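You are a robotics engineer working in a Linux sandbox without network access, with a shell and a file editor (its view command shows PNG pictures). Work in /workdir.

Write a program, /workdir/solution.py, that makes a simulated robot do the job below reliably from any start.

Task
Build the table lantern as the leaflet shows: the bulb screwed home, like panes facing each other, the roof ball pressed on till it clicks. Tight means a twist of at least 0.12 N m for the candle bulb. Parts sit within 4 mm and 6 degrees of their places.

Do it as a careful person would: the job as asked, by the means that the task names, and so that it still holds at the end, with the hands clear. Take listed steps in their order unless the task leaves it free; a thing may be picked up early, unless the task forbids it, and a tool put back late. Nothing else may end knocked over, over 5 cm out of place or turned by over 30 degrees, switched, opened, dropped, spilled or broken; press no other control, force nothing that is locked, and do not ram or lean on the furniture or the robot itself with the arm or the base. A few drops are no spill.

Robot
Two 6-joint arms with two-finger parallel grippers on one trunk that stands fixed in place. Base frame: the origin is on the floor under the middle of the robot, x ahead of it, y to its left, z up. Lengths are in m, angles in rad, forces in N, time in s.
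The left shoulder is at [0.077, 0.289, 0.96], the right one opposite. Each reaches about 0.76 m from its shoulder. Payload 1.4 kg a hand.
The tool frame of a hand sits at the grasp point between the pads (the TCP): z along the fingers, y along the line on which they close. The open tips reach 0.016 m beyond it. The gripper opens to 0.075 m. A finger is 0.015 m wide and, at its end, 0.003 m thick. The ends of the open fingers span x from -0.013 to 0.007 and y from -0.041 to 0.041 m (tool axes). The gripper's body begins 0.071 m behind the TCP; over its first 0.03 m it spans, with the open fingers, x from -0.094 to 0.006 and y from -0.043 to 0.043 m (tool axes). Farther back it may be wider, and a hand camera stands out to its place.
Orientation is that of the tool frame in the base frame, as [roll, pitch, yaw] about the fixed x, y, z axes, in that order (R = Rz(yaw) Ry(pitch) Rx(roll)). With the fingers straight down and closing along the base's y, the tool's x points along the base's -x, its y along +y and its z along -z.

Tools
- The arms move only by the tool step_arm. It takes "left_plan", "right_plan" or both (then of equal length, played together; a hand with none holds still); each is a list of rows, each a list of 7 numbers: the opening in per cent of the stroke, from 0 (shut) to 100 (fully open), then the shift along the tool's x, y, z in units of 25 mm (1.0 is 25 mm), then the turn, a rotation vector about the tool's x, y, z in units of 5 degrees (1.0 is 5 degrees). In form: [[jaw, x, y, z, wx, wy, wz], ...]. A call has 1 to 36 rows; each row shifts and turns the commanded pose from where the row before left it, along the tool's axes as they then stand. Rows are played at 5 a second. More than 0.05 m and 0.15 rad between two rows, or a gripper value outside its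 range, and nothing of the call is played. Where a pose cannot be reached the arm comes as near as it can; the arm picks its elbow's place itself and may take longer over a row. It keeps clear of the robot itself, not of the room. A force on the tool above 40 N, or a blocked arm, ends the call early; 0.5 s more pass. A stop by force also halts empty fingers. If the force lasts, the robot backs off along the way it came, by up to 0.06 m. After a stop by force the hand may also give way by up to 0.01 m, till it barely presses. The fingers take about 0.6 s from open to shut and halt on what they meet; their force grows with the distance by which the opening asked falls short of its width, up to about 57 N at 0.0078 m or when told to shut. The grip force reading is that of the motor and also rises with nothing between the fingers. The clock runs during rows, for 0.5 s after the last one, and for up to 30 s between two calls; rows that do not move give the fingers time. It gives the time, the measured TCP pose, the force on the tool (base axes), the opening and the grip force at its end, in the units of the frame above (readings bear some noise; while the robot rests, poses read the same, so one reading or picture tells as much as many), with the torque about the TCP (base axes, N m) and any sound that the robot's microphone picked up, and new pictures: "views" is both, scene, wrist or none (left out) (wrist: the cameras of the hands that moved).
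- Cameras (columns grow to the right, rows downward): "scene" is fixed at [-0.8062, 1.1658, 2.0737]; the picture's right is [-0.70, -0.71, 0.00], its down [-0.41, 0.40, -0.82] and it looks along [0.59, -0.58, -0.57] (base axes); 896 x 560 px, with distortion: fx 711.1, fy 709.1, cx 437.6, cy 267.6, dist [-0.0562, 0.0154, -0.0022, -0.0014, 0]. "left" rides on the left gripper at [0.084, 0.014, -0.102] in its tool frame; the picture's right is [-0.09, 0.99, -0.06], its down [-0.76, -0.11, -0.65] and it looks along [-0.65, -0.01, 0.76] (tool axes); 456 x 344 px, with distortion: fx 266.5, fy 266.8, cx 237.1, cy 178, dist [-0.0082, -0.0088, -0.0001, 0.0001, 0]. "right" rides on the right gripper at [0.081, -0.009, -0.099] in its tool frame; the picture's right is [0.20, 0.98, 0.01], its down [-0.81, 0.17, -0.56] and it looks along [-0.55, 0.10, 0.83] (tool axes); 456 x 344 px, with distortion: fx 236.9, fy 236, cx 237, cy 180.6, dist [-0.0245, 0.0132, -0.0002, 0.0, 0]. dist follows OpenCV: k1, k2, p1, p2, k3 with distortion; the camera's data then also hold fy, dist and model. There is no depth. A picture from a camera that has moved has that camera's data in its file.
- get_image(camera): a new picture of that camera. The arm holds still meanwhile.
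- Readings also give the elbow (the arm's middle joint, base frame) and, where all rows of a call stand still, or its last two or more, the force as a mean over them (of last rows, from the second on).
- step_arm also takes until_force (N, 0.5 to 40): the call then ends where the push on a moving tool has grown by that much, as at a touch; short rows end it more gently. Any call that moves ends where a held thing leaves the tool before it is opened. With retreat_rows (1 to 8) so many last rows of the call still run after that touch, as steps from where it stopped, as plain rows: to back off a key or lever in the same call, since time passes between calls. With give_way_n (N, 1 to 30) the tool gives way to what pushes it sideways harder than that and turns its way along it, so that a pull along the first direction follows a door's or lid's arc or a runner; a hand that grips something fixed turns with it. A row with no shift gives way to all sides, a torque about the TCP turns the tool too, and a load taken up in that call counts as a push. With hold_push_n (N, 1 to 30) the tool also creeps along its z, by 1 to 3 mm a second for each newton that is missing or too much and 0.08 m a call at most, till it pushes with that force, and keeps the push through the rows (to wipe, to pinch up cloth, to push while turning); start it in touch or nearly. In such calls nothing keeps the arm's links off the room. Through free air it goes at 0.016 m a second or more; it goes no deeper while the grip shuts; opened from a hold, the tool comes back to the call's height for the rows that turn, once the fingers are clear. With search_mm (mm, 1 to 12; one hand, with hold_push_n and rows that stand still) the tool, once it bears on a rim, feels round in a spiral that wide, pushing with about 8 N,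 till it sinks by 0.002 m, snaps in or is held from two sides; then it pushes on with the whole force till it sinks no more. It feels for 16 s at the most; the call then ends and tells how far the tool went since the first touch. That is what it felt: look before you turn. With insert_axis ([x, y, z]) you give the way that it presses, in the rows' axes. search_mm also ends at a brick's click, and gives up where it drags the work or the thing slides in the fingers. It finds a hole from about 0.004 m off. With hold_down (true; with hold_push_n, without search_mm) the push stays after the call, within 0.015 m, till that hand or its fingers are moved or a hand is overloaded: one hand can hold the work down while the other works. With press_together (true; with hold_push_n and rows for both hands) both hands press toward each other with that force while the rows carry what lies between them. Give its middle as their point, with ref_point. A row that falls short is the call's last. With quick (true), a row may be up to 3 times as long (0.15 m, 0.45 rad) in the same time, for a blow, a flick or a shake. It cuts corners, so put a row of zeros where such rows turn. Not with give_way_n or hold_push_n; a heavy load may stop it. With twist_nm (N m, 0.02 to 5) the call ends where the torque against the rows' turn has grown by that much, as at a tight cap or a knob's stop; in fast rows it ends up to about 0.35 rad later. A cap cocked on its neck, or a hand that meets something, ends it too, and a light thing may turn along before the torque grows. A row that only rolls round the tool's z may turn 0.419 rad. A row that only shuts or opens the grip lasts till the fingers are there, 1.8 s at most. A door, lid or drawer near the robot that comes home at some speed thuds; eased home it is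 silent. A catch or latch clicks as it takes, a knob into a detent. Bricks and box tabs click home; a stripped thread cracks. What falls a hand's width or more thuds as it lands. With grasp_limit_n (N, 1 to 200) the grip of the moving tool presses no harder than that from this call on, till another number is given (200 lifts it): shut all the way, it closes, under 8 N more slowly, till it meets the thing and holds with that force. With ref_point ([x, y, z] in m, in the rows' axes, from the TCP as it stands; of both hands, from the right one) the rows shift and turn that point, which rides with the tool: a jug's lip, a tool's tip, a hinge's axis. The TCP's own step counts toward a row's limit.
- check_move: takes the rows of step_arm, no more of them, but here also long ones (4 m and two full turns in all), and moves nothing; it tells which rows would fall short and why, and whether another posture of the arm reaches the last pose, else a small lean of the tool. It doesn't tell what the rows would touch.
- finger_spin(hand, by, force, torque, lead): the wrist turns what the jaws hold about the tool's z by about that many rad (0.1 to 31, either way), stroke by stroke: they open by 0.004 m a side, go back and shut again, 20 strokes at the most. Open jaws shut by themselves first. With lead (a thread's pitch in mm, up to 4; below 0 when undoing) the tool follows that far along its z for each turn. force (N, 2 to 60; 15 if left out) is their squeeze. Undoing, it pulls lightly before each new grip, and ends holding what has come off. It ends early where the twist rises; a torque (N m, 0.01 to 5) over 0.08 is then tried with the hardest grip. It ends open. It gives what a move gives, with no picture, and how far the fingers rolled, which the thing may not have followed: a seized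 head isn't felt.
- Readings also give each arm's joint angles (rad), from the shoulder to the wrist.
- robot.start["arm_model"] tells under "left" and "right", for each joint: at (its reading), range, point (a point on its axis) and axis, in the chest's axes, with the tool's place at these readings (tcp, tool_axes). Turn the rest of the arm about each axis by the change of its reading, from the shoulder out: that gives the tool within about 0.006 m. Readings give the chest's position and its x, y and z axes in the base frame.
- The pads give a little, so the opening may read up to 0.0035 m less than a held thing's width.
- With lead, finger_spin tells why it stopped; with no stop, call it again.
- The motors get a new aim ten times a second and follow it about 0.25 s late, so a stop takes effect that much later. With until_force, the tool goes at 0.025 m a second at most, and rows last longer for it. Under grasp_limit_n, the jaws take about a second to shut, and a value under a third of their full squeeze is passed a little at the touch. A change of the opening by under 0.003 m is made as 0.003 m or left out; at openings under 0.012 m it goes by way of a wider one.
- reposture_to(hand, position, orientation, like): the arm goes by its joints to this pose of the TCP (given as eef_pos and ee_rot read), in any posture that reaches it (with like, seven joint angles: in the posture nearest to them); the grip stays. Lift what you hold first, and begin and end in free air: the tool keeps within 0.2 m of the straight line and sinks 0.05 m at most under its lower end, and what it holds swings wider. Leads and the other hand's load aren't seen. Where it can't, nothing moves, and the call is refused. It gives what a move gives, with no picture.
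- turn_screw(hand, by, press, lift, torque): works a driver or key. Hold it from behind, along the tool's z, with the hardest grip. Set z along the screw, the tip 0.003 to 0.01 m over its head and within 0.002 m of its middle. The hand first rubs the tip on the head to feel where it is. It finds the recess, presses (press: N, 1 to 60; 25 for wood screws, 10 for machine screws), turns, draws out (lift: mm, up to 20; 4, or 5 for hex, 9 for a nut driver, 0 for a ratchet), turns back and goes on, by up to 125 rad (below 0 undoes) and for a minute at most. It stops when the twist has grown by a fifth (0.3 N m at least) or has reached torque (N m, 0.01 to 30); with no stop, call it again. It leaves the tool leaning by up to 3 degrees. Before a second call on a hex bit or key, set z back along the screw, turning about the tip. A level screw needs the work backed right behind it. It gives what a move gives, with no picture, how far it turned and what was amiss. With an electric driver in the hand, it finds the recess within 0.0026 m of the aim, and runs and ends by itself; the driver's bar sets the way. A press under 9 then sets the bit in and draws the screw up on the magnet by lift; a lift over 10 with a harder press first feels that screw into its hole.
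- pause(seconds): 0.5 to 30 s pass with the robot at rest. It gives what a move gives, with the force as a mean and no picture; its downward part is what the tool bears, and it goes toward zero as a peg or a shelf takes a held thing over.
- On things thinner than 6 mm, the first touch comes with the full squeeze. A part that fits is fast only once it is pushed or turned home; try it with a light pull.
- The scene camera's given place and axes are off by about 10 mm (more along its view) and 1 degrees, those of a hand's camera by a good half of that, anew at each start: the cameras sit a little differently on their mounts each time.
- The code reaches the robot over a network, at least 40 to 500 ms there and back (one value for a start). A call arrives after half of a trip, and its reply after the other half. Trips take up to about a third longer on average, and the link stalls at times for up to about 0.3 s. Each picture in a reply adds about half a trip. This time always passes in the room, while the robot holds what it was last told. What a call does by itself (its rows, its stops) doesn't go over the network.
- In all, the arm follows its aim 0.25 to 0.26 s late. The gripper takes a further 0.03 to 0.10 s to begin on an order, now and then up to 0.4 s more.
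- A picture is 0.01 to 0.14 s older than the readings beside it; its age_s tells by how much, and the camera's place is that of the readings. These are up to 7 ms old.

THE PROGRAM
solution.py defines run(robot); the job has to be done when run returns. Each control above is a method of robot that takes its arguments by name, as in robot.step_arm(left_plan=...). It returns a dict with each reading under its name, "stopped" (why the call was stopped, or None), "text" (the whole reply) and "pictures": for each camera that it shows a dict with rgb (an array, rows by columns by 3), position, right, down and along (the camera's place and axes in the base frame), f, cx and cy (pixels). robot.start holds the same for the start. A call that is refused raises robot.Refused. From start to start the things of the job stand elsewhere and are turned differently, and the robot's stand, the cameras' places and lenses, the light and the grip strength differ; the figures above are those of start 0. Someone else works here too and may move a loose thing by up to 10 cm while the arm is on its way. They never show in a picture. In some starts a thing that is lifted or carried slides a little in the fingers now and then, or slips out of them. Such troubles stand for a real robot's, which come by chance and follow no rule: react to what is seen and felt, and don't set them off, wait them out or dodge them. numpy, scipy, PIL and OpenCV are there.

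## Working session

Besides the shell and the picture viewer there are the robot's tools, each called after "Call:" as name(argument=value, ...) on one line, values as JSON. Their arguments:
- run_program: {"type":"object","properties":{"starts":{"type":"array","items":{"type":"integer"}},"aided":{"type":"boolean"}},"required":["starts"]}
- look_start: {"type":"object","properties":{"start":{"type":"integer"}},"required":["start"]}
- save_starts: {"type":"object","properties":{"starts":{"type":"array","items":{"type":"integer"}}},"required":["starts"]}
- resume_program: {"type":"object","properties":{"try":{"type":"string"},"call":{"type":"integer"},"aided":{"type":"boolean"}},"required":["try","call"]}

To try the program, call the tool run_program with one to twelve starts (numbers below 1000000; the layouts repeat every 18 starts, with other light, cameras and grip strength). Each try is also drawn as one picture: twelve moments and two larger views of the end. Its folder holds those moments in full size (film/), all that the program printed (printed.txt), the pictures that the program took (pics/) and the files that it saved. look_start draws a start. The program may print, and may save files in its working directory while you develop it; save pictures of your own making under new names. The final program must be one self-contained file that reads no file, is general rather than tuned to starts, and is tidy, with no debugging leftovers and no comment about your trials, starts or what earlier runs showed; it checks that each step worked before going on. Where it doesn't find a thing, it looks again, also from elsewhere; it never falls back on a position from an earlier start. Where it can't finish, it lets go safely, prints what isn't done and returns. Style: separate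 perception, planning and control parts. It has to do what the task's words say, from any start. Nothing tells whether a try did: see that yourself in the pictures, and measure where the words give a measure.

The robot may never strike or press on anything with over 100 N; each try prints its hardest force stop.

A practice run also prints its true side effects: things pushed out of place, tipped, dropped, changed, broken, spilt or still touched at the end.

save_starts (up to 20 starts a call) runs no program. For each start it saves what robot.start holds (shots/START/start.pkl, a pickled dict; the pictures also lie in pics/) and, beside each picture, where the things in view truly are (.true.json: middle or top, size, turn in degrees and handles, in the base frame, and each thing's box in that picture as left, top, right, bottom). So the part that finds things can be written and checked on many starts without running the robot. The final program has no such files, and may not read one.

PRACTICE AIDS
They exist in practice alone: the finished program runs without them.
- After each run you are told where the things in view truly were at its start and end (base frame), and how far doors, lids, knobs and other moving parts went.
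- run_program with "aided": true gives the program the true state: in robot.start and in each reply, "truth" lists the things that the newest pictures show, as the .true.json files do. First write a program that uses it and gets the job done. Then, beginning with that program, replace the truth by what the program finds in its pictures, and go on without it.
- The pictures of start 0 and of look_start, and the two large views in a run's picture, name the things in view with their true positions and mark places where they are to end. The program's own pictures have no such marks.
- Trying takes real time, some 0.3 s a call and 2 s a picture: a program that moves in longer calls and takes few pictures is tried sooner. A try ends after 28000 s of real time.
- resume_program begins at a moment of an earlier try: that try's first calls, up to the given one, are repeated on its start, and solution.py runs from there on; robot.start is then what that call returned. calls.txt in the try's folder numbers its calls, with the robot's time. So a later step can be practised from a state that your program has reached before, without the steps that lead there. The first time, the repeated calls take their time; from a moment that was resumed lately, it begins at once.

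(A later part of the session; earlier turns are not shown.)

```bash
cd /workdir && ls -la src dev | head -60 && wc -l src/*.py dev/*.py && cat src/00_geometry.py src/10_shapes.py
```

```text
dev:
total 140588
drwxr-xr-x 2 agent agent     4096 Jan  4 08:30 .
drwxr-xr-x 8 agent agent     4096 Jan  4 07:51 ..
-rw-r--r-- 1 agent agent  1397337 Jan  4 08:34 a.png
-rw-r--r-- 1 agent agent    39220 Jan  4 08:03 b.png
-rw-r--r-- 1 agent agent     1579 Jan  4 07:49 base0.py
-rw-r--r-- 1 agent agent      587 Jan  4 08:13 build.py
-rw-r--r-- 1 agent agent      625 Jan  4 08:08 clut.py
-rw-r--r-- 1 agent agent      941 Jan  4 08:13 e1.py
-rw-r--r-- 1 agent agent      965 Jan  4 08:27 e2.py
-rw-r--r-- 1 agent agent      936 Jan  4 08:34 e3.py
-rw-r--r-- 1 agent agent    20484 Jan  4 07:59 err.pkl
-rw-r--r-- 1 agent agent     2219 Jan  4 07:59 err.py
-rw-r--r-- 1 agent agent     1454 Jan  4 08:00 err2.py
-rw-r--r-- 1 agent agent     1542 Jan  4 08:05 fing.py
-rw-r--r-- 1 agent agent     1074 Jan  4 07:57 fit1.py
-rw-r--r-- 1 agent agent     2809 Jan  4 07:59 fit2.py
-rw-r--r-- 1 agent agent 34114741 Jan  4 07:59 fit2_004_start10.pkl
-rw-r--r-- 1 agent agent 34117258 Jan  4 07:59 fit2_004_start3.pkl
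-rw-r--r-- 1 agent agent 34113830 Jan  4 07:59 fit_004_start10.pkl
-rw-r--r-- 1 agent agent 34116347 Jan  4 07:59 fit_004_start3.pkl
-rw-r--r-- 1 agent agent     1393 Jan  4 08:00 fr.py
-rw-r--r-- 1 agent agent      842 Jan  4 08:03 fr2.py
-rw-r--r-- 1 agent agent     3467 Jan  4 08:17 hooks.py
-rw-r--r-- 1 agent agent     6204 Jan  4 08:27 job0.py
-rw-r--r-- 1 agent agent     1385 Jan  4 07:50 k.py
-rw-r--r-- 1 agent agent     3959 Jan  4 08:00 kin0.py
-rw-r--r-- 1 agent agent      489 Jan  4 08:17 kp.py
-rw-r--r-- 1 agent agent     1449 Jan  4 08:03 lay.py
-rw-r--r-- 1 agent agent      920 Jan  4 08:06 lib.py
-rwxr-xr-x 1 agent agent       88 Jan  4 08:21 log.sh
-rw-r--r-- 1 agent agent  2900028 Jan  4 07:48 m0.png
-rw-r--r-- 1 agent agent  2967519 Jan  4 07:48 m1.png
-rw-r--r-- 1 agent agent     1646 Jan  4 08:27 mock.py
-rw-r--r-- 1 agent agent      840 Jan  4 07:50 mont.py
-rw-r--r-- 1 agent agent     1096 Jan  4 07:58 o1.txt
-rw-r--r-- 1 agent agent     1582 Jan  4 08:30 prof.py
-rw-r--r-- 1 agent agent     1120 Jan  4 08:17 show.py
-rw-r--r-- 1 agent agent      771 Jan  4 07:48 summ.py
-rw-r--r-- 1 agent agent      985 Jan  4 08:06 t1.py
-rw-r--r-- 1 agent agent      955 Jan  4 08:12 t2.py
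-rw-r--r-- 1 agent agent      943 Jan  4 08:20 t3.py
-rw-r--r-- 1 agent agent      538 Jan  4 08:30 t4.py
-rw-r--r-- 1 agent agent    10566 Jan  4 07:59 vis0.py

src:
total 72
drwxr-xr-x 2 agent agent  4096 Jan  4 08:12 .
drwxr-xr-x 8 agent agent  4096 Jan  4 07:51 ..
-rw-r--r-- 1 agent agent  7320 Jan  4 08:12 00_geometry.py
-rw-r--r-- 1 agent agent 10174 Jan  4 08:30 10_shapes.py
-rw-r--r-- 1 agent agent 19658 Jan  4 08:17 20_perception.py
-rw-r--r-- 1 agent agent 12968 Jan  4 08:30 30_planning.py
-rw-r--r-- 1 agent agent  5154 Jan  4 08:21 40_control.py
   190 src/00_geometry.py
   203 src/10_shapes.py
   402 src/20_perception.py
   253 src/30_planning.py
   104 src/40_control.py
    25 dev/base0.py
     9 dev/build.py
    10 dev/clut.py
    14 dev/e1.py
    20 dev/e2.py
    15 dev/e3.py
    32 dev/err.py
    20 dev/err2.py
    20 dev/fing.py
    16 dev/fit1.py
    39 dev/fit2.py
    20 dev/fr.py
    15 dev/fr2.py
    54 dev/hooks.py
    83 dev/job0.py
    27 dev/k.py
    66 dev/kin0.py
     7 dev/kp.py
    25 dev/lay.py
    15 dev/lib.py
    23 dev/mock.py
    17 dev/mont.py
    22 dev/prof.py
    20 dev/show.py
    13 dev/summ.py
    13 dev/t1.py
    15 dev/t2.py
    16 dev/t3.py
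     9 dev/t4.py
   170 dev/vis0.py
  2002 total
"""Builds the table lantern with two arms, guided by the hand cameras.

The file has five parts: geometry, part shapes, perception, planning and control; the job itself
comes last. Perception fits edge models of the parts to the pictures and keeps one joint estimate
of the parts' poses, the kit's size and the errors of the arms' own readings.
"""
import functools
import itertools
from collections import namedtuple

import cv2
import numpy as np
from numpy.linalg import norm
from scipy.spatial import ConvexHull, cKDTree
from scipy.spatial.transform import Rotation

MM = 1e-3
DEG = np.pi / 180
QUARTER = np.pi / 2
SIDES = ("left", "right")
UP = np.array([0.0, 0.0, 1.0])


class Setback(Exception):
    """A step did not work out; the message says what was seen."""


def other_side(side):
    return SIDES[side == "left"]


# ==================================================================================================
# Geometry. Poses are 4 x 4 matrices; most functions also take stacks of them.
# ==================================================================================================

def shift(x=0.0, y=0.0, z=0.0):
    x, y, z = np.broadcast_arrays(x, y, z)
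    pose = np.tile(np.eye(4), x.shape + (1, 1))
    pose[..., :3, 3] = np.stack([x, y, z], -1)
    return pose


def turn(axis, angle):
    """Rotation about the axis named "x", "y" or "z"."""
    i, j = {"x": (1, 2), "y": (2, 0), "z": (0, 1)}[axis]
    pose = np.tile(np.eye(4), np.shape(angle) + (1, 1))
    pose[..., i, i] = pose[..., j, j] = np.cos(angle)
    pose[..., j, i] = np.sin(angle)
    pose[..., i, j] = -np.sin(angle)
    return pose


def make_pose(rotation, position):
    pose = shift(*position)
    pose[:3, :3] = Rotation.from_matrix(rotation).as_matrix()
    return pose


def invert(pose):
    return np.linalg.inv(pose)


def apply(pose, points):
    """Points (n x 3) carried by a pose, or by each pose of a stack."""
    return np.asarray(points) @ np.swapaxes(pose[..., :3, :3], -1, -2) + pose[..., None, :3, 3]


def to_local(pose, point):
    return (point - pose[:3, 3]) @ pose[:3, :3]


def from_vector(vector):
    pose = shift(*vector[:3])
    pose[:3, :3] = cv2.Rodrigues(np.array(vector[3:], float))[0]
    return pose


def to_vector(pose):
    return np.r_[pose[:3, 3], Rotation.from_matrix(pose[:3, :3]).as_rotvec()]


def adjoint(pose):
    """Maps a small motion in a pose's own axes to the same motion about the base's origin."""
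    rotation, (x, y, z) = pose[:3, :3], pose[:3, 3]
    matrix = np.zeros((6, 6))
    matrix[:3, :3] = matrix[3:, 3:] = rotation
    matrix[:3, 3:] = np.array([[0, -z, y], [z, 0, -x], [-y, x, 0]]) @ rotation
    return matrix


def unit(vectors):
    return vectors / (norm(vectors, axis=-1, keepdims=True) + 1e-12)


def yaw_of(pose):
    return np.arctan2(pose[..., 1, 0], pose[..., 0, 0])


def lean_of(pose):
    return np.arccos(np.clip(pose[..., 2, 2], -1, 1))


def wrap(angle, period=2 * np.pi):
    return (angle + period / 2) % period - period / 2


def grid(*axes):
    """All combinations of the given values, as one flat array for each argument."""
    return [values.ravel() for values in np.meshgrid(*axes, indexing="ij")]


def attitude(heading, tilt):
    """Tool orientation: the fingers lean by tilt from straight down toward the heading."""
    return turn("z", heading) @ turn("y", np.pi - np.asarray(tilt))


def straight(start, goal, step, turn_step):
    """Evenly spaced poses from just after start up to goal."""
    motion = to_vector(invert(start) @ goal)
    count = int(max(norm(motion[:3]) / step, norm(motion[3:]) / turn_step)) + 1
    return np.array([start @ from_vector(motion * (i + 1) / count) for i in range(count)])


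class Kinematics:
    """One arm as its readings describe it: a yaw joint, three pitch joints, a yaw and a roll."""

    SQUARE = np.array([0, 0, QUARTER, 0, QUARTER, 0])

    def __init__(self, model, chest):
        moving = [i for i, axis in enumerate(model["axis"]) if any(axis)]
        self.low, self.high = np.array(model["range"])[moving].T
        pose, points, axes = shift(*chest), [], []
        for i, angle in zip(moving, self.SQUARE):
            point, axis = np.array(model["point"][i]), unit(np.array(model["axis"][i]))
            points.append(apply(pose, [point])[0])
            axes.append(pose[:3, :3] @ axis)
            swing = from_vector(np.r_[0, 0, 0, axis * (angle - model["at"][i])])
            pose = pose @ shift(*point) @ swing @ shift(*-point)
        wrist = np.array([points[4][0], points[0][1], points[3][2]])
        self.signs = np.round(np.sum(axes, 1))
        self.base = np.r_[points[0][:2], points[1][2]]
        self.links = np.diff([np.zeros(3), self.base, *points[1:4], wrist, wrist], axis=0)
        self.links[1:, 1] = 0
        self.tool = shift(*(apply(pose, [model["tcp"]])[0] - wrist)) @ turn("y", QUARTER)

    def frames(self, joints):
        """The frames of the six joints and of the tool."""
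        angles = (joints - self.SQUARE) * self.signs
        frames = [np.eye(4)]
        for i, axis in enumerate("zyyyzx"):
            frames.append(frames[-1] @ shift(*self.links[i]) @ turn(axis, angles[..., i]))
        return frames[1:] + [frames[-1] @ self.tool]

    def forward(self, joints):
        return self.frames(joints)[-1]

    def screws(self, joints):
        """Column by column, the motion about the base's origin that each joint causes."""
        frames = np.array(self.frames(joints)[:6])
        axes = frames[range(6), :3, [2, 1, 1, 1, 2, 0]] * self.signs[:, None]
        return np.c_[np.cross(frames[:, :3, 3], axes), axes].T

    def jacobian(self, joints, point):
        return adjoint(shift(*-point)) @ self.screws(joints)

    def inverse(self, pose):
        """Joint angles with the elbow up; NaN where the pose is too far away."""
        wrist = pose @ invert(self.tool)
        x, y, z = np.moveaxis(wrist[..., :3, 3] - self.base, -1, 0)
        yaw = np.arctan2(y, x)
        hand = turn("z", -yaw) @ wrist
        pitch = np.arctan2(-hand[..., 2, 0], hand[..., 0, 0])
        swing = np.arcsin(np.clip(hand[..., 1, 0], -1, 1))
        roll = np.arctan2(-hand[..., 1, 2], hand[..., 1, 1])
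        out = np.hypot(x, y) - self.links[1, 0] - self.links[4, 0] * np.cos(pitch)
        up = z + self.links[4, 0] * np.sin(pitch)
        upper, fore = norm(self.links[2]), norm(self.links[3])
        cosine = (out ** 2 + up ** 2 - upper ** 2 - fore ** 2) / (2 * upper * fore)
        bend = np.arccos(np.where(abs(cosine) < 1, cosine, np.nan))
        shoulder = np.arctan2(out, up) - np.arctan2(fore * np.sin(bend), upper + fore * cosine)
        elbow = bend - np.arctan2(self.links[3, 0], self.links[3, 2])
        angles = np.stack([yaw, shoulder, elbow, pitch - shoulder - elbow, swing, roll], -1)
        return angles * self.signs + self.SQUARE

    def room(self, joints):
        """The angle left to the nearest joint limit or to a stretched elbow; below 0 if none."""
        stretched = np.arctan2(self.links[3, 2], self.links[3, 0]) + 0.15
        low = np.maximum(self.low, [-np.inf, -np.inf, stretched, -np.inf, 0.3, -np.inf])
        high = np.minimum(self.high, [np.inf, np.inf, 2.75, np.inf, np.pi - 0.3, np.inf])
        return np.nan_to_num(np.minimum(joints - low, high - joints).min(-1), nan=-1.0)


# ==================================================================================================
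# Shapes. The kit's measures are in mm at its nominal size; its true size is found by perception.
# ==================================================================================================

CORNERS = np.array([[1, 1], [-1, 1], [-1, -1], [1, -1]])
PLINTH_HALF, PLINTH_TOP, HOLDER_TOP, POST_SPAN = 74, 32, 60, 52
POST_HALF, POST_BODY, POST_LENGTH, POST_SEAT = 10, 135, 146, 14
PANE_HALF, PANE_HEIGHT = 46.25, 116.5
FRAME_HALF, FRAME_INNER, FRAME_HEIGHT = 68, 40.3, 13
ROOF_HALF, ROOF_EAVE, VENT_HALF, VENT_FOOT, VENT_TOP, PIN_TOP = 61, 8, 15, 38, 53, 62
RACK_TOP, BULB_SLOT = 24, -135
POST_SLOTS, PANE_SLOTS = (-72, -24, 24, 72), (-63, -21, 21, 63)
BULB_RADIUS, BULB_MIDDLE, BULB_LENGTH = 17.3, 55, 88
BALL_RADIUS, BALL_MIDDLE, COLLAR_RADIUS = 9.9, 18, 8.8
GROOVE_HALF, GROOVE_FLOOR = 2.4, 4.5


def thinned(rows, spacing):
    """Keeps the first of the rows that begin with nearly the same point."""
    keys = np.round(rows[:, :3] / spacing) @ (1, 1e3, 1e6)
    return rows[np.sort(np.unique(keys, return_index=True)[1])]


class Shape:
    """The edges that a picture shows of a rigid thing, and convex solids that fill it."""

    def __init__(self):
        self.edges = np.zeros((0, 13))      # point, step along the edge, two face normals, weight
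        self.rings = np.zeros((0, 4))       # radius, height, outward and upward part of the normal
        self.solids = []                    # face planes
        self.corners = []                   # the solids' vertices

    def edge(self, start, end, normal, other_normal, weight=1.0):
        span = np.subtract(end, start)
        count = max(2, int(norm(span) / 4))
        points = start + np.outer((np.arange(count) + 0.75) / (count + 0.5), span)
        rest = np.tile(np.r_[span / count, normal, other_normal, weight], (count, 1))
        if weight:
            self.edges = np.r_[self.edges, np.c_[points, rest]]
        return self

    def solid(self, vertices):
        planes = ConvexHull(vertices).equations
        self.solids.append(planes[np.unique(planes.round(3), axis=0, return_index=True)[1]])
        self.corners.append(np.array(vertices, float))
        return self

    def block(self, xs, ys, zs):
        return self.solid(list(itertools.product(xs, ys, zs)))

    def prism(self, half, bottom, top, top_half=None, middle=(0, 0), weights=(0.4, 1), fill=True):
        """A box or a cut pyramid; weights are those of its lower and upper edges."""
        low = np.c_[CORNERS * half + middle, [bottom] * 4]
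        high = np.c_[CORNERS * (top_half or half) + middle, [top] * 4]
        normals = unit(np.cross(np.roll(low, -1, 0) - low, high - low))
        for i in range(-1, 3):
            self.edge(low[i], low[i + 1], normals[i], -UP, weights[0])
            self.edge(high[i], high[i + 1], normals[i], UP, weights[1])
            self.edge(low[i], high[i], normals[i], normals[i - 1], top - bottom > 8)
        return self.solid(np.r_[low, high]) if fill else self

    def square(self, half, height, middle=(0, 0), weight=1.0):
        points = np.c_[CORNERS * half + middle, [height] * 4]
        for i in range(4):
            self.edge(points[i - 1], points[i], UP, UP, weight)
        return self

    def circle(self, radius, height, middle=(0, 0), facing=1):
        angles, step = np.linspace(0, 2 * np.pi, int(radius) + 6, endpoint=False, retstep=True)
        for angle in angles:
            out, along = turn("z", angle)[:3, :2].T
            point = np.r_[middle, height] + radius * out
            self.edges = np.r_[self.edges, [[*point, *along * radius * step, *UP * facing, *out, 1]]]
        return self

    def lathe(self, profile):
        """A convex body turned about z, from its (radius, height) outline."""
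        profile = np.array(profile, float)
        for start, span in zip(profile, np.diff(profile, axis=0)):
            count = int(norm(span) / 3) + 1
            for i in range(count):
                ring = [*start + span * (i + 0.5) / count, *unit(span[::-1]) * (1, -1)]
                self.rings = np.r_[self.rings, [ring]]
        outline = profile[np.unique(np.linspace(0, len(profile) - 1, 6).astype(int))]
        spokes = turn("z", np.arange(10) * np.pi / 5)
        return self.solid(apply(spokes, np.insert(outline, 1, 0, 1)).reshape(-1, 3))

    def dome(self, radius, middle, top, bottom):
        """The part of an upright spheroid above a height."""
        angles = np.linspace(np.arcsin((bottom - middle) / (top - middle)), 1.55, int(6 * radius))
        return self.lathe(np.c_[radius * np.cos(angles), middle + (top - middle) * np.sin(angles)])

    @functools.lru_cache(maxsize=None)
    def surface(self, spacing):
        """Points all over the solids."""
        points = list(self.corners)
        for corners in self.corners:
            for triangle in corners[ConvexHull(corners).simplices]:
                count = int(2 * np.ptp(triangle, axis=0).max() / spacing) + 2
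                a, b = grid(*[np.linspace(0, 1, count)] * 2)
                points.append((np.c_[a, b, 1 - a - b] @ triangle)[a + b <= 1])
        return thinned(np.concatenate(points), spacing)

    def outline(self, eye):
        """Points, steps and weights of the edges that face an eye at this point."""
        view = unit(eye - self.edges[:, :3])
        facing = np.maximum((view * self.edges[:, 6:9]).sum(1), (view * self.edges[:, 9:12]).sum(1))
        rows = [self.edges[facing > 0.05][:, [0, 1, 2, 3, 4, 5, 12]]]
        radius, height, out, up = self.rings.T
        cosine = (out * radius + up * (height - eye[2])) / (out * norm(eye[:2]) + 1e-9)
        for sign in (1, -1) if len(self.rings) else ():
            angle = np.arctan2(eye[1], eye[0]) + sign * np.arccos(np.clip(cosine, -1, 1))
            spoke = np.c_[np.cos(angle), np.sin(angle)]
            points = np.c_[spoke * radius[:, None], height]
            steps = 2.5 * unit(np.cross(np.c_[spoke * out[:, None], up], points - eye))
            contour = np.c_[points, steps, np.ones(len(points))][abs(cosine) < 1]
            rows.append(thinned(contour, 3))
        rows = np.concatenate(rows)
        return rows[:, :3], rows[:, 3:6], rows[:, 6]

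    def hides(self, points, eye, grown):
        """Which points lie behind the solids, grown by a margin, as seen from the eye."""
        hidden = np.zeros(len(points), bool)
        rays = unit(points - eye)
        for planes, corners in zip(self.solids, self.corners):
            middle = corners.mean(0)
            reach = norm(corners - middle, axis=1).max() + 2 * abs(grown)
            near = np.flatnonzero((rays @ (middle - eye)) ** 2 > norm(middle - eye) ** 2 - reach ** 2)
            at_point = points[near] @ planes[:, :3].T + planes[:, 3] - grown
            at_eye = planes[:, :3] @ eye + planes[:, 3] - grown
            crossing = at_point / (at_point - at_eye + 1e-12)
            enters = np.where(at_point > 0, np.where(at_eye > 0, 2, crossing), 0).max(1)
            leaves = np.where((at_point <= 0) & (at_eye > 0), crossing, 1).min(1)
            hidden[near] |= enters < leaves
        return hidden


def plinth_shape():
    shape = Shape().prism(PLINTH_HALF - 0.3, 0, PLINTH_TOP - 0.35)
    for corner in CORNERS * POST_SPAN:
        shape.square(10.9, PLINTH_TOP - 0.2, corner, 1.5)
    shape.lathe([(15, PLINTH_TOP), (15, HOLDER_TOP)])
    return shape.circle(15, HOLDER_TOP - 0.4).circle(7.3, HOLDER_TOP - 0.4)


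def post_shape():
    shape = Shape().prism(POST_HALF - 0.15, 0.3, POST_BODY - 0.4, weights=(1.5, 1.5))
    return shape.lathe([(4, POST_BODY), (4, 142), (3.5, 144), (2, 145.5), (0.1, POST_LENGTH)])


def frame_shape():
    shape = Shape().prism(FRAME_HALF - 0.25, 0.2, FRAME_HEIGHT - 0.2, fill=False)
    shape.square(FRAME_INNER, FRAME_HEIGHT - 0.2).square(FRAME_INNER, 0.2, weight=0.4)
    for sign in (1, -1):
        bar, length = (sign * FRAME_INNER, sign * FRAME_HALF), (-FRAME_HALF, FRAME_HALF)
        shape.block(bar, length, (0, FRAME_HEIGHT)).block(length, bar, (0, FRAME_HEIGHT))
    for corner in CORNERS * POST_SPAN:
        shape.circle(5.05, FRAME_HEIGHT, corner)
    return shape


def roof_shape():
    shape = Shape().prism(ROOF_HALF, ROOF_EAVE, ROOF_EAVE + 2, weights=(0.5, 0.5))
    shape.prism(ROOF_HALF, ROOF_EAVE + 2, VENT_FOOT, VENT_HALF - 0.3, weights=(0, 0.4))
    shape.prism(VENT_HALF - 0.3, VENT_FOOT, VENT_TOP, weights=(0, 1))
    return shape.lathe([(2.5, VENT_TOP), (2.5, PIN_TOP - 1), (0.1, PIN_TOP)])


def finger_shape(sign):
    """One finger in the tool's axes, with its pad at y = 0."""
    sections = np.array([(16, -7, 1.7), (-11, -28, 6.2), (-42, -60, 18.7), (-54, -88, 23.5),
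                         (-72, -94, 24)])
    shape = Shape()
    for pair in zip(sections, sections[1:]):
        shape.solid([(x, y, z) for z, back, thick in pair
                     for x in (5, back) for y in (0, sign * thick)])
    rim = [(5, 0, 16)] + [(5, sign * thick, z) for z, _, thick in sections[:4]]
    for start, end in zip(rim, rim[1:]):
        shape.edge(start, end, (1, 0, 0), (1, 0, 0))
    return shape


SHAPES = {
    "plinth": plinth_shape(),
    "post": post_shape(),
    "frame": frame_shape(),
    "roof": roof_shape(),
    "pane": Shape().prism((PANE_HALF, 1.5), 0, PANE_HEIGHT, weights=(1, 1)),
    "bulb": Shape().lathe([(2.5, 0.5), (6.3, 5), (6.3, 19)]).lathe([(8.5, 21), (9, 27)])
                   .dome(BULB_RADIUS, BULB_MIDDLE, BULB_LENGTH, 28),
    "ball": Shape().lathe([(COLLAR_RADIUS, 0), (COLLAR_RADIUS, 9)]).circle(COLLAR_RADIUS, 0, facing=-1)
                   .dome(BALL_RADIUS, BALL_MIDDLE, BALL_MIDDLE + BALL_RADIUS, 10.5),
    "post rack": Shape().prism((128.7, 19.9), 0, RACK_TOP - 0.5, middle=(-29.2, 0)),
    "pane rack": Shape().prism((77.8, 54.8), 0, RACK_TOP - 0.4),
    "hand": Shape().block((-94, 6), (-43, 43), (-97, -66)).block((-76, -12), (-32, 32), (-200, -97)),
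    "camera mount": Shape().block((64, 110), (-30, 30), (-135, -88)).block((0, 64), (-15, 15), (-130, -102)),
    "finger+": finger_shape(1),
    "finger-": finger_shape(-1),
    "camera": Shape(),
    "table": Shape(),
}
```

```bash
cd /workdir && cat src/20_perception.py
```

```text
# ==================================================================================================
# Perception
# ==================================================================================================

class Picture:
    """A hand camera's picture with the readings that go with it."""

    def __init__(self, side, data, readings):
        self.side, self.readings, self.rgb = side, readings, np.asarray(data["rgb"])
        self.focal = np.array([data["f"], data.get("fy", data["f"])])
        self.centre = np.array([data["cx"], data["cy"]])
        self.distortion = np.array(data.get("dist", np.zeros(5)))
        self.size = np.array(self.rgb.shape[1::-1])
        self.light = cv2.GaussianBlur(((self.rgb + np.float32(6)) / 100) ** 2.2, (0, 0), 0.5)
        self.grain = edge_grain(self.light ** (1 / 3) * 140, 1.3)

    def project(self, points):
        """Pixels of points in the camera's axes."""
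        flat = np.clip(points[..., :2] / np.maximum(points[..., 2:], MM), -1.7, 1.7)
        k1, k2, p1, p2 = self.distortion[:4]
        r2 = (flat ** 2).sum(-1, keepdims=True)
        skew = 2 * flat.prod(-1, keepdims=True) * (p1, p2) + (r2 + 2 * flat ** 2) * (p2, p1)
        return (flat * (1 + k1 * r2 + k2 * r2 ** 2) + skew) * self.focal + self.centre

    def shows(self, points):
        pixels = self.project(points)
        return ((pixels > 4) & (pixels < self.size - 5)).all(-1) & (points[..., 2] > 0.02)

    def colours(self, points):
        return sample(self.rgb, self.project(points)[None])[0].astype(float)

    def edges_across(self, pixels, normals, reach):
        """Offsets and strengths (0 to 1) of the clearest edges along each normal."""
        offsets = np.arange(-reach - 1.5, reach + 1.6, 0.5)
        line = pixels[:, None] + offsets[:, None] * normals[:, None]
        along = (normals[:, ::-1] * (1, -1))[:, None]
        profile = np.mean([sample(self.light, line + k * along) for k in (-2, -1, 0, 1, 2)], 0)
        slope = norm(profile[:, 3:] - profile[:, :-3], axis=2)
        contrast = (65 * slope / norm(profile[:, 3:] + profile[:, :-3], axis=2) ** 0.67)[:, 1:-1]
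        before, here, after = slope[:, :-2], slope[:, 1:-1], slope[:, 2:]
        found = offsets[2:-3] + 0.25 + 0.25 * (before - after) / (before - 2 * here + after - 1e-9)
        peak = (here >= before) & (here > after) & (contrast > 2)
        strength = peak * contrast ** 2 / (contrast ** 2 + 30)
        best = np.argsort(-strength, 1)[:, :4]
        return np.take_along_axis(found * peak, best, 1), np.take_along_axis(strength, best, 1)


def sample(image, pixels):
    return cv2.remap(image, pixels.astype(np.float32), None, cv2.INTER_LINEAR,
                     borderMode=cv2.BORDER_REPLICATE)


def edge_grain(image, blur):
    """For each pixel the doubled direction of its gradient, of length near 1 on a clear edge."""
    dx, dy = cv2.Sobel(image, -1, 1, 0) / 8, cv2.Sobel(image, -1, 0, 1) / 8
    power = (dx * dx + dy * dy).sum(2) + 50
    grain = np.dstack([(dx * dx - dy * dy).sum(2) / power, 2 * (dx * dy).sum(2) / power])
    return cv2.GaussianBlur(grain, (0, 0), blur)


def doubled(normals):
    x, y = np.moveaxis(normals, -1, 0)
    return np.stack([x * x - y * y, 2 * x * y], -1)


class Body:
    """A rigid thing whose pose is kept relative to a parent: in kit mm on a part, else in m."""

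    def __init__(self, kind, parent, local, slots):
        self.kind, self.parent, self.local, self.slots = kind, parent, local, slots
        self.shape = SHAPES[kind]
        self.in_kit = kind not in ("table", "leaflet", "hand", "camera", "finger+", "finger-")
        self.colour = None

    def chain(self):
        return [self] + (self.parent.chain() if self.parent else [])


class ArmModel:
    """An arm's readings and what is known of their errors: offset, sag and backlash per joint."""

    SPREAD = np.array([[0.6, 0.8, 0.8, 3.5, 1.5, 1.8],
                       [0.0, 0.6, 0.6, 2.5, 2.0, 2.0],
                       [0.13, 0.05, 0.05, 0.1, 0.13, 0.16]]) * DEG

    def __init__(self, world, side, start):
        self.kinematics = Kinematics(start["arm_model"][side], np.round(start["chest position"], 3))
        self.errors = np.array([np.zeros(6), [0, 1.2, 0.3, 5.5, 2, 2], np.zeros(6)]) * DEG
        self.slots = world.new_slots(self.SPREAD.ravel())
        self.hand = world.add("hand", None, np.eye(4), spread(0.2, 0.2, 0.03, 0.03))
        self.fingers = [world.add(kind, self.hand, np.eye(4), spread(0.1, 0.1, 0.05, 0.05))
                        for kind in ("finger+", "finger-")]
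        data = start["pictures"][side]
        camera = make_pose(np.c_[data["right"], data["down"], data["along"]], data["position"])
        tool = make_pose(Rotation.from_euler("xyz", start[side + "_ee_rot"]).as_matrix(),
                         start[side + "_eef_pos"])
        self.camera = world.add("camera", self.hand, invert(tool) @ camera, spread(5, 7, 0.4, 0.4))
        self.side, self.joints, self.levers, self.width = side, np.zeros(6), np.zeros(6), 0.0

    def read(self, reply):
        """Joint angles, refined by the finer reading of the tool's position, and the opening."""
        joints = np.delete(reply[self.side + "_joint angles"], 2)
        position = self.kinematics.forward(joints)[:3, 3]
        jacobian = self.kinematics.jacobian(joints, position)[:3]
        miss = reply[self.side + "_eef_pos"] - position
        joints += np.linalg.solve(jacobian.T @ jacobian + 0.1 * np.eye(6), jacobian.T @ miss)
        return joints, reply[self.side + "_gripper_width"]

    def levers_at(self, joints):
        middle = apply(self.kinematics.forward(joints), [(-0.04, 0, -0.11)])[0]
        return -self.kinematics.jacobian(joints, middle)[2]

    def true_joints(self):
        return self.joints + self.errors[0] + self.errors[1] * self.levers + self.errors[2]

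    def reading_for(self, true_joints):
        levers = self.levers_at(true_joints - self.errors[0])
        return true_joints - self.errors[0] - self.errors[1] * levers - self.errors[2]

    def room(self, true_joints):
        return self.kinematics.room(true_joints - self.errors[0])


def spread(across, up, lean, yaw):
    """Standard deviations of a pose, from mm and degrees."""
    return np.array([across * MM, across * MM, up * MM, lean * DEG, lean * DEG, yaw * DEG])


Marks = namedtuple("Marks", "body points steps weights")
Match = namedtuple("Match", "share amount")


class World:
    """The joint estimate of all poses, as an iterated Kalman filter over picture edges."""

    def __init__(self, start):
        self.scale = MM
        self.covariance = np.array([[0.05 ** 2]])
        self.bodies, self.cache = [], {}
        self.arms = {side: ArmModel(self, side, start) for side in SIDES}
        self.table = self.add("table", None, shift(z=0.74), spread(0, 12, 0.1, 0))
        self.ground = np.zeros((0, 2))      # points of the table on which the kit was found
        self.readings = {}
        self.take_readings({side: arm.read(start) for side, arm in self.arms.items()})

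    # ---- Book-keeping

    def new_slots(self, deviations):
        count = len(self.covariance)
        self.covariance = np.pad(self.covariance, (0, len(deviations)))
        slots = np.arange(count, len(self.covariance))
        self.covariance[slots, slots] = np.square(deviations)
        self.cache = {}
        return slots

    def add(self, kind, parent, local, deviations):
        self.bodies.append(Body(kind, parent, local, self.new_slots(deviations)))
        return self.bodies[-1]

    def remove(self, body):
        self.bodies = [other for other in self.bodies if body not in other.chain()]

    def family(self, body):
        return [other for other in self.bodies if body in other.chain()]

    def all(self, kind, parent=None):
        return [body for body in self.bodies if body.kind == kind and parent in (None, body.parent)]

    def one(self, kind):
        return next(iter(self.all(kind)), None)

    def forget(self, slots, deviations):
        self.covariance[slots, :] = self.covariance[:, slots] = 0
        self.covariance[slots, slots] = np.square(deviations)

    def loosen(self, body, deviations, pivot=(0, 0, 0)):
        """Allows for an unseen motion of a body about a point of its own (in m)."""
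        lever = adjoint(shift(*pivot)) * deviations
        self.covariance[np.ix_(body.slots, body.slots)] += lever @ lever.T

    def put(self, body, parent, local, deviations):
        body.parent, body.local, self.cache = parent, local, {}
        self.forget(body.slots, deviations)

    def hand_over(self, body, parent):
        """Lets a body ride on another parent from now on, keeping what is known of its pose."""
        pose, before = self.frame(body)
        body.parent, body.local = parent, invert(self.pose(parent)) @ pose
        body.local[:3, 3] /= self.scale if parent.in_kit else 1
        self.cache = {}
        change = np.eye(len(self.covariance))
        change[body.slots] += adjoint(invert(pose)) @ (before - self.frame(body)[1])
        self.covariance = change @ self.covariance @ change.T

    def take_readings(self, readings):
        for side, (joints, width) in readings.items():
            arm = self.arms[side]
            moved = np.minimum(abs(joints - arm.joints) / 0.004, 1) ** 2
            kept = np.ones(len(self.covariance))
            kept[arm.slots[12:]] = np.sqrt(1 - moved)
            self.covariance *= np.outer(kept, kept)
            self.covariance[arm.slots[12:], arm.slots[12:]] += moved * arm.SPREAD[2] ** 2
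            arm.errors[2] *= abs(joints - arm.joints).max() < 0.3
            if abs(joints - arm.joints).max() > 0.1:
                self.put(arm.hand, None, np.eye(4), spread(0.3, 0.3, 0.03, 0.03))
            for finger, sign in zip(arm.fingers, (1, -1)):
                self.put(finger, arm.hand, shift(y=sign * width / 2), spread(0.3, 0.3, 0.1, 0.1))
            arm.joints, arm.width, arm.levers = joints, width, arm.levers_at(joints)
        self.readings = readings

    def snapshot(self):
        return (self.scale, self.covariance.copy(), [(b, b.parent, b.local) for b in self.bodies],
                [arm.errors.copy() for arm in self.arms.values()])

    def restore(self, snapshot):
        self.scale, covariance, places, errors = snapshot
        self.covariance, self.cache = covariance.copy(), {}
        self.bodies = [body for body, _, _ in places]
        for body, parent, local in places:
            body.parent, body.local = parent, local
        for arm, error in zip(self.arms.values(), errors):
            arm.errors = error.copy()

    # ---- Poses and their derivatives

    def unit_of(self, body):
        return self.scale if body.in_kit else MM

    def table_height(self):
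        return self.table.local[2, 3]

    def metric(self, local):
        """A pose in kit mm as a pose in m."""
        pose = local.copy()
        pose[..., :3, 3] *= self.scale
        return pose

    def pose(self, body):
        return self.frame(body)[0]

    def frame(self, body):
        """A body's pose, and its motion about the base's origin for a change of each unknown."""
        if body not in self.cache:
            pose, motion, local = np.eye(4), np.zeros((6, len(self.covariance))), body.local
            if body.parent:
                pose, motion = self.frame(body.parent)
                motion = motion.copy()
                if body.parent.in_kit:
                    local = self.metric(local)
                    motion[:3, 0] += pose[:3, :3] @ local[:3, 3]
            for arm in self.arms.values():
                if body is arm.hand:
                    pose = arm.kinematics.forward(arm.true_joints())
                    screws = arm.kinematics.screws(arm.true_joints())
                    motion[:, arm.slots] = np.c_[screws, screws * arm.levers, screws]
            motion[:, body.slots] = adjoint(pose @ local)
            self.cache[body] = pose @ local, motion
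        return self.cache[body]

    def correct(self, change):
        self.scale *= np.exp(change[0])
        for body in self.bodies:
            body.local = self.moved(body, change[body.slots])
        for arm in self.arms.values():
            arm.errors = arm.errors + change[arm.slots].reshape(3, 6)
        self.cache = {}

    def moved(self, body, vector):
        on_part = body.parent and body.parent.in_kit
        return body.local @ from_vector(np.r_[vector[:3] / (self.scale if on_part else 1), vector[3:]])

    def view_of(self, picture):
        return self.pose(self.arms[picture.side].camera)

    def unhidden(self, eye, points, ignore=()):
        """Which of these points have nothing known in front of them."""
        seen = np.ones(len(points), bool)
        for body in self.bodies:
            if body.shape.solids and body not in ignore and seen.any():
                pose, size = self.pose(body), self.unit_of(body)
                seen[seen] = ~body.shape.hides(to_local(pose, points[seen]) / size,
                                               to_local(pose, eye) / size, -0.7 if body.in_kit else 2)
        return seen

    def visible(self, picture, points, ignore=()):
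        view = self.view_of(picture)
        seen = picture.shows(apply(invert(view), points))
        seen[seen] = self.unhidden(view[:3, 3], points[seen], ignore)
        return seen

    def marks(self, picture, bodies):
        """The visible edge points of each body, in its own axes."""
        arm, view = self.arms[picture.side], self.view_of(picture)
        marks = []
        for own in (True, False):
            group = [body for body in bodies if (body in arm.fingers) == own]
            outlines = [body.shape.outline(to_local(self.pose(body), view[:3, 3]) / self.unit_of(body))
                        for body in group]
            points = [apply(self.pose(body), outline[0] * self.unit_of(body))
                      for body, outline in zip(group, outlines)]
            seen = self.visible(picture, np.concatenate(points + [np.zeros((0, 3))]),
                                self.family(arm.hand)[:3] if own else ())
            for body, outline in zip(group, outlines):
                keep, seen = seen[:len(outline[0])], seen[len(outline[0]):]
                if keep.any():
                    marks.append(Marks(body, *(values[keep] for values in outline)))
        return marks

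    def predict(self, picture, marks):
        """Pixels, normals and weights of the marks, and each pixel's change with the unknowns."""
        view, view_motion = self.frame(self.arms[picture.side].camera)
        to_view = invert(view)
        results = []
        for body, points, steps, weights in marks:
            pose, motion = self.frame(body)
            pose, size = to_view @ pose, self.unit_of(body)
            spots = apply(pose, points * size)
            pixels = picture.project(spots)
            along = picture.project(apply(pose, (points + 0.1 * steps) * size)) - pixels
            lens = np.zeros((len(spots), 2, 3))
            lens[:, [0, 1], [0, 1]] = 1
            lens[:, :, 2] = -spots[:, :2] / spots[:, 2:]
            lens *= (picture.focal / spots[:, 2:])[:, :, None]
            per_motion = np.concatenate([lens, np.cross(spots[:, None], lens)], 2)
            slopes = per_motion.reshape(-1, 6) @ (adjoint(to_view) @ (motion - view_motion))
            slopes[:, 0] += body.in_kit * (lens * (spots - pose[:3, 3])[:, None]).sum(2).ravel()
            results.append((pixels, unit(along[:, ::-1] * (-1, 1)),
                            weights * np.minimum(2 * norm(along, axis=1), 1.5),
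                            slopes.reshape(len(spots), 2, -1)))
        return [np.concatenate(values) for values in zip(*results)]

    # ---- Fitting

    def align(self, picture, marks):
        """Searches along the three most uncertain ways in which the marks can move together."""
        pixels, normals, weights, slopes = self.predict(picture, marks)
        every = slice(None, None, len(pixels) // 160 + 1)
        pixels, normals, weights, slopes = pixels[every], normals[every], weights[every], slopes[every]
        across = (slopes * normals[:, :, None]).sum(1)
        variances, ways = np.linalg.eigh(across @ self.covariance @ across.T)
        sizes = np.sqrt(np.maximum(variances[-3:], 1e-9) / len(pixels))
        if len(pixels) < 8 or sizes.max() < 1:
            return np.zeros(len(self.covariance))
        modes = self.covariance @ across.T @ ways[:, -3:] / (sizes * np.sqrt(len(pixels)))
        trials = np.array(grid(*[np.linspace(-3, 3, 2 * int(min(size, 14) * 2) + 1) * (size >= 0.5)
                                 for size in sizes])).T
        trials = trials[norm(trials, axis=1) < 3.3]
        moves = (slopes @ modes).reshape(-1, 3).T.astype(np.float32)
        wanted = (doubled(normals) * weights[:, None]).ravel() / weights.sum()
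        scores = []
        for chunk in np.array_split(trials.astype(np.float32), len(trials) // 4000 + 1):
            spots = (chunk @ moves).reshape(len(chunk), -1, 2) + pixels.astype(np.float32)
            scores.append(cv2.remap(picture.grain, spots, None, cv2.INTER_NEAREST)
                          .reshape(len(chunk), -1) @ wanted)
        return modes @ trials[np.argmax(np.concatenate(scores) - 0.004 * (trials ** 2).sum(1))]

    def fit(self, picture, bodies):
        """Fits bodies to a picture and takes the result into the estimate."""
        marks = self.marks(picture, bodies)
        if not marks:
            return {}
        total = self.align(picture, marks)
        self.correct(total)
        identity = np.eye(len(total))
        for blurs in ((4, 3), (2.5, 2), (1.5, 1), (0.7, 0.6))[0 if total.any() else 2:]:
            if blurs[0] in (4, 1.5) and total.any():
                marks = self.marks(picture, bodies) or marks
            pixels, normals, weights, slopes = self.predict(picture, marks)
            across = (slopes * normals[:, :, None]).sum(1)
            offsets, strengths = picture.edges_across(pixels, normals, 2 * blurs[0] + 1)
            step = np.zeros(len(total))
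            for blur in np.repeat(blurs, 2):
                misses = offsets - (across @ step)[:, None]
                belief = strengths / (1 + (misses / blur) ** 2) ** 2
                chosen = np.arange(len(pixels)), belief.argmax(1)
                weighted = across.T * (weights * belief[chosen] / (0.6 + blur) ** 2)
                information = weighted @ across
                gain = np.linalg.solve(identity + self.covariance @ information, self.covariance)
                step = gain @ (weighted @ offsets[chosen] + information @ total) - total
            self.correct(step)
            total = total + step
        self.covariance = (gain + gain.T) / 2
        hits = weights * ((abs(misses) < 0.9) & (strengths > 0.3)).any(1)
        ends = np.cumsum([len(mark.points) for mark in marks])[:-1]
        return {mark.body: Match(hit.sum() / (weight.sum() + 1e-9), weight.sum())
                for mark, hit, weight in zip(marks, np.split(hits, ends), np.split(weights, ends))}

    def try_fit(self, picture, bodies, least=0.5):
        """Like fit, but leaves the estimate alone unless enough of the edges are really there."""
        before = self.snapshot()
        matches = self.fit(picture, bodies)
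        whole = pooled(matches.values())
        if whole.share < least or whole.amount < 6:
            self.restore(before)
        return matches


def pooled(matches):
    amount = sum(match.amount for match in matches)
    return Match(sum(match.share * match.amount for match in matches) / (amount + 1e-9), amount)
```

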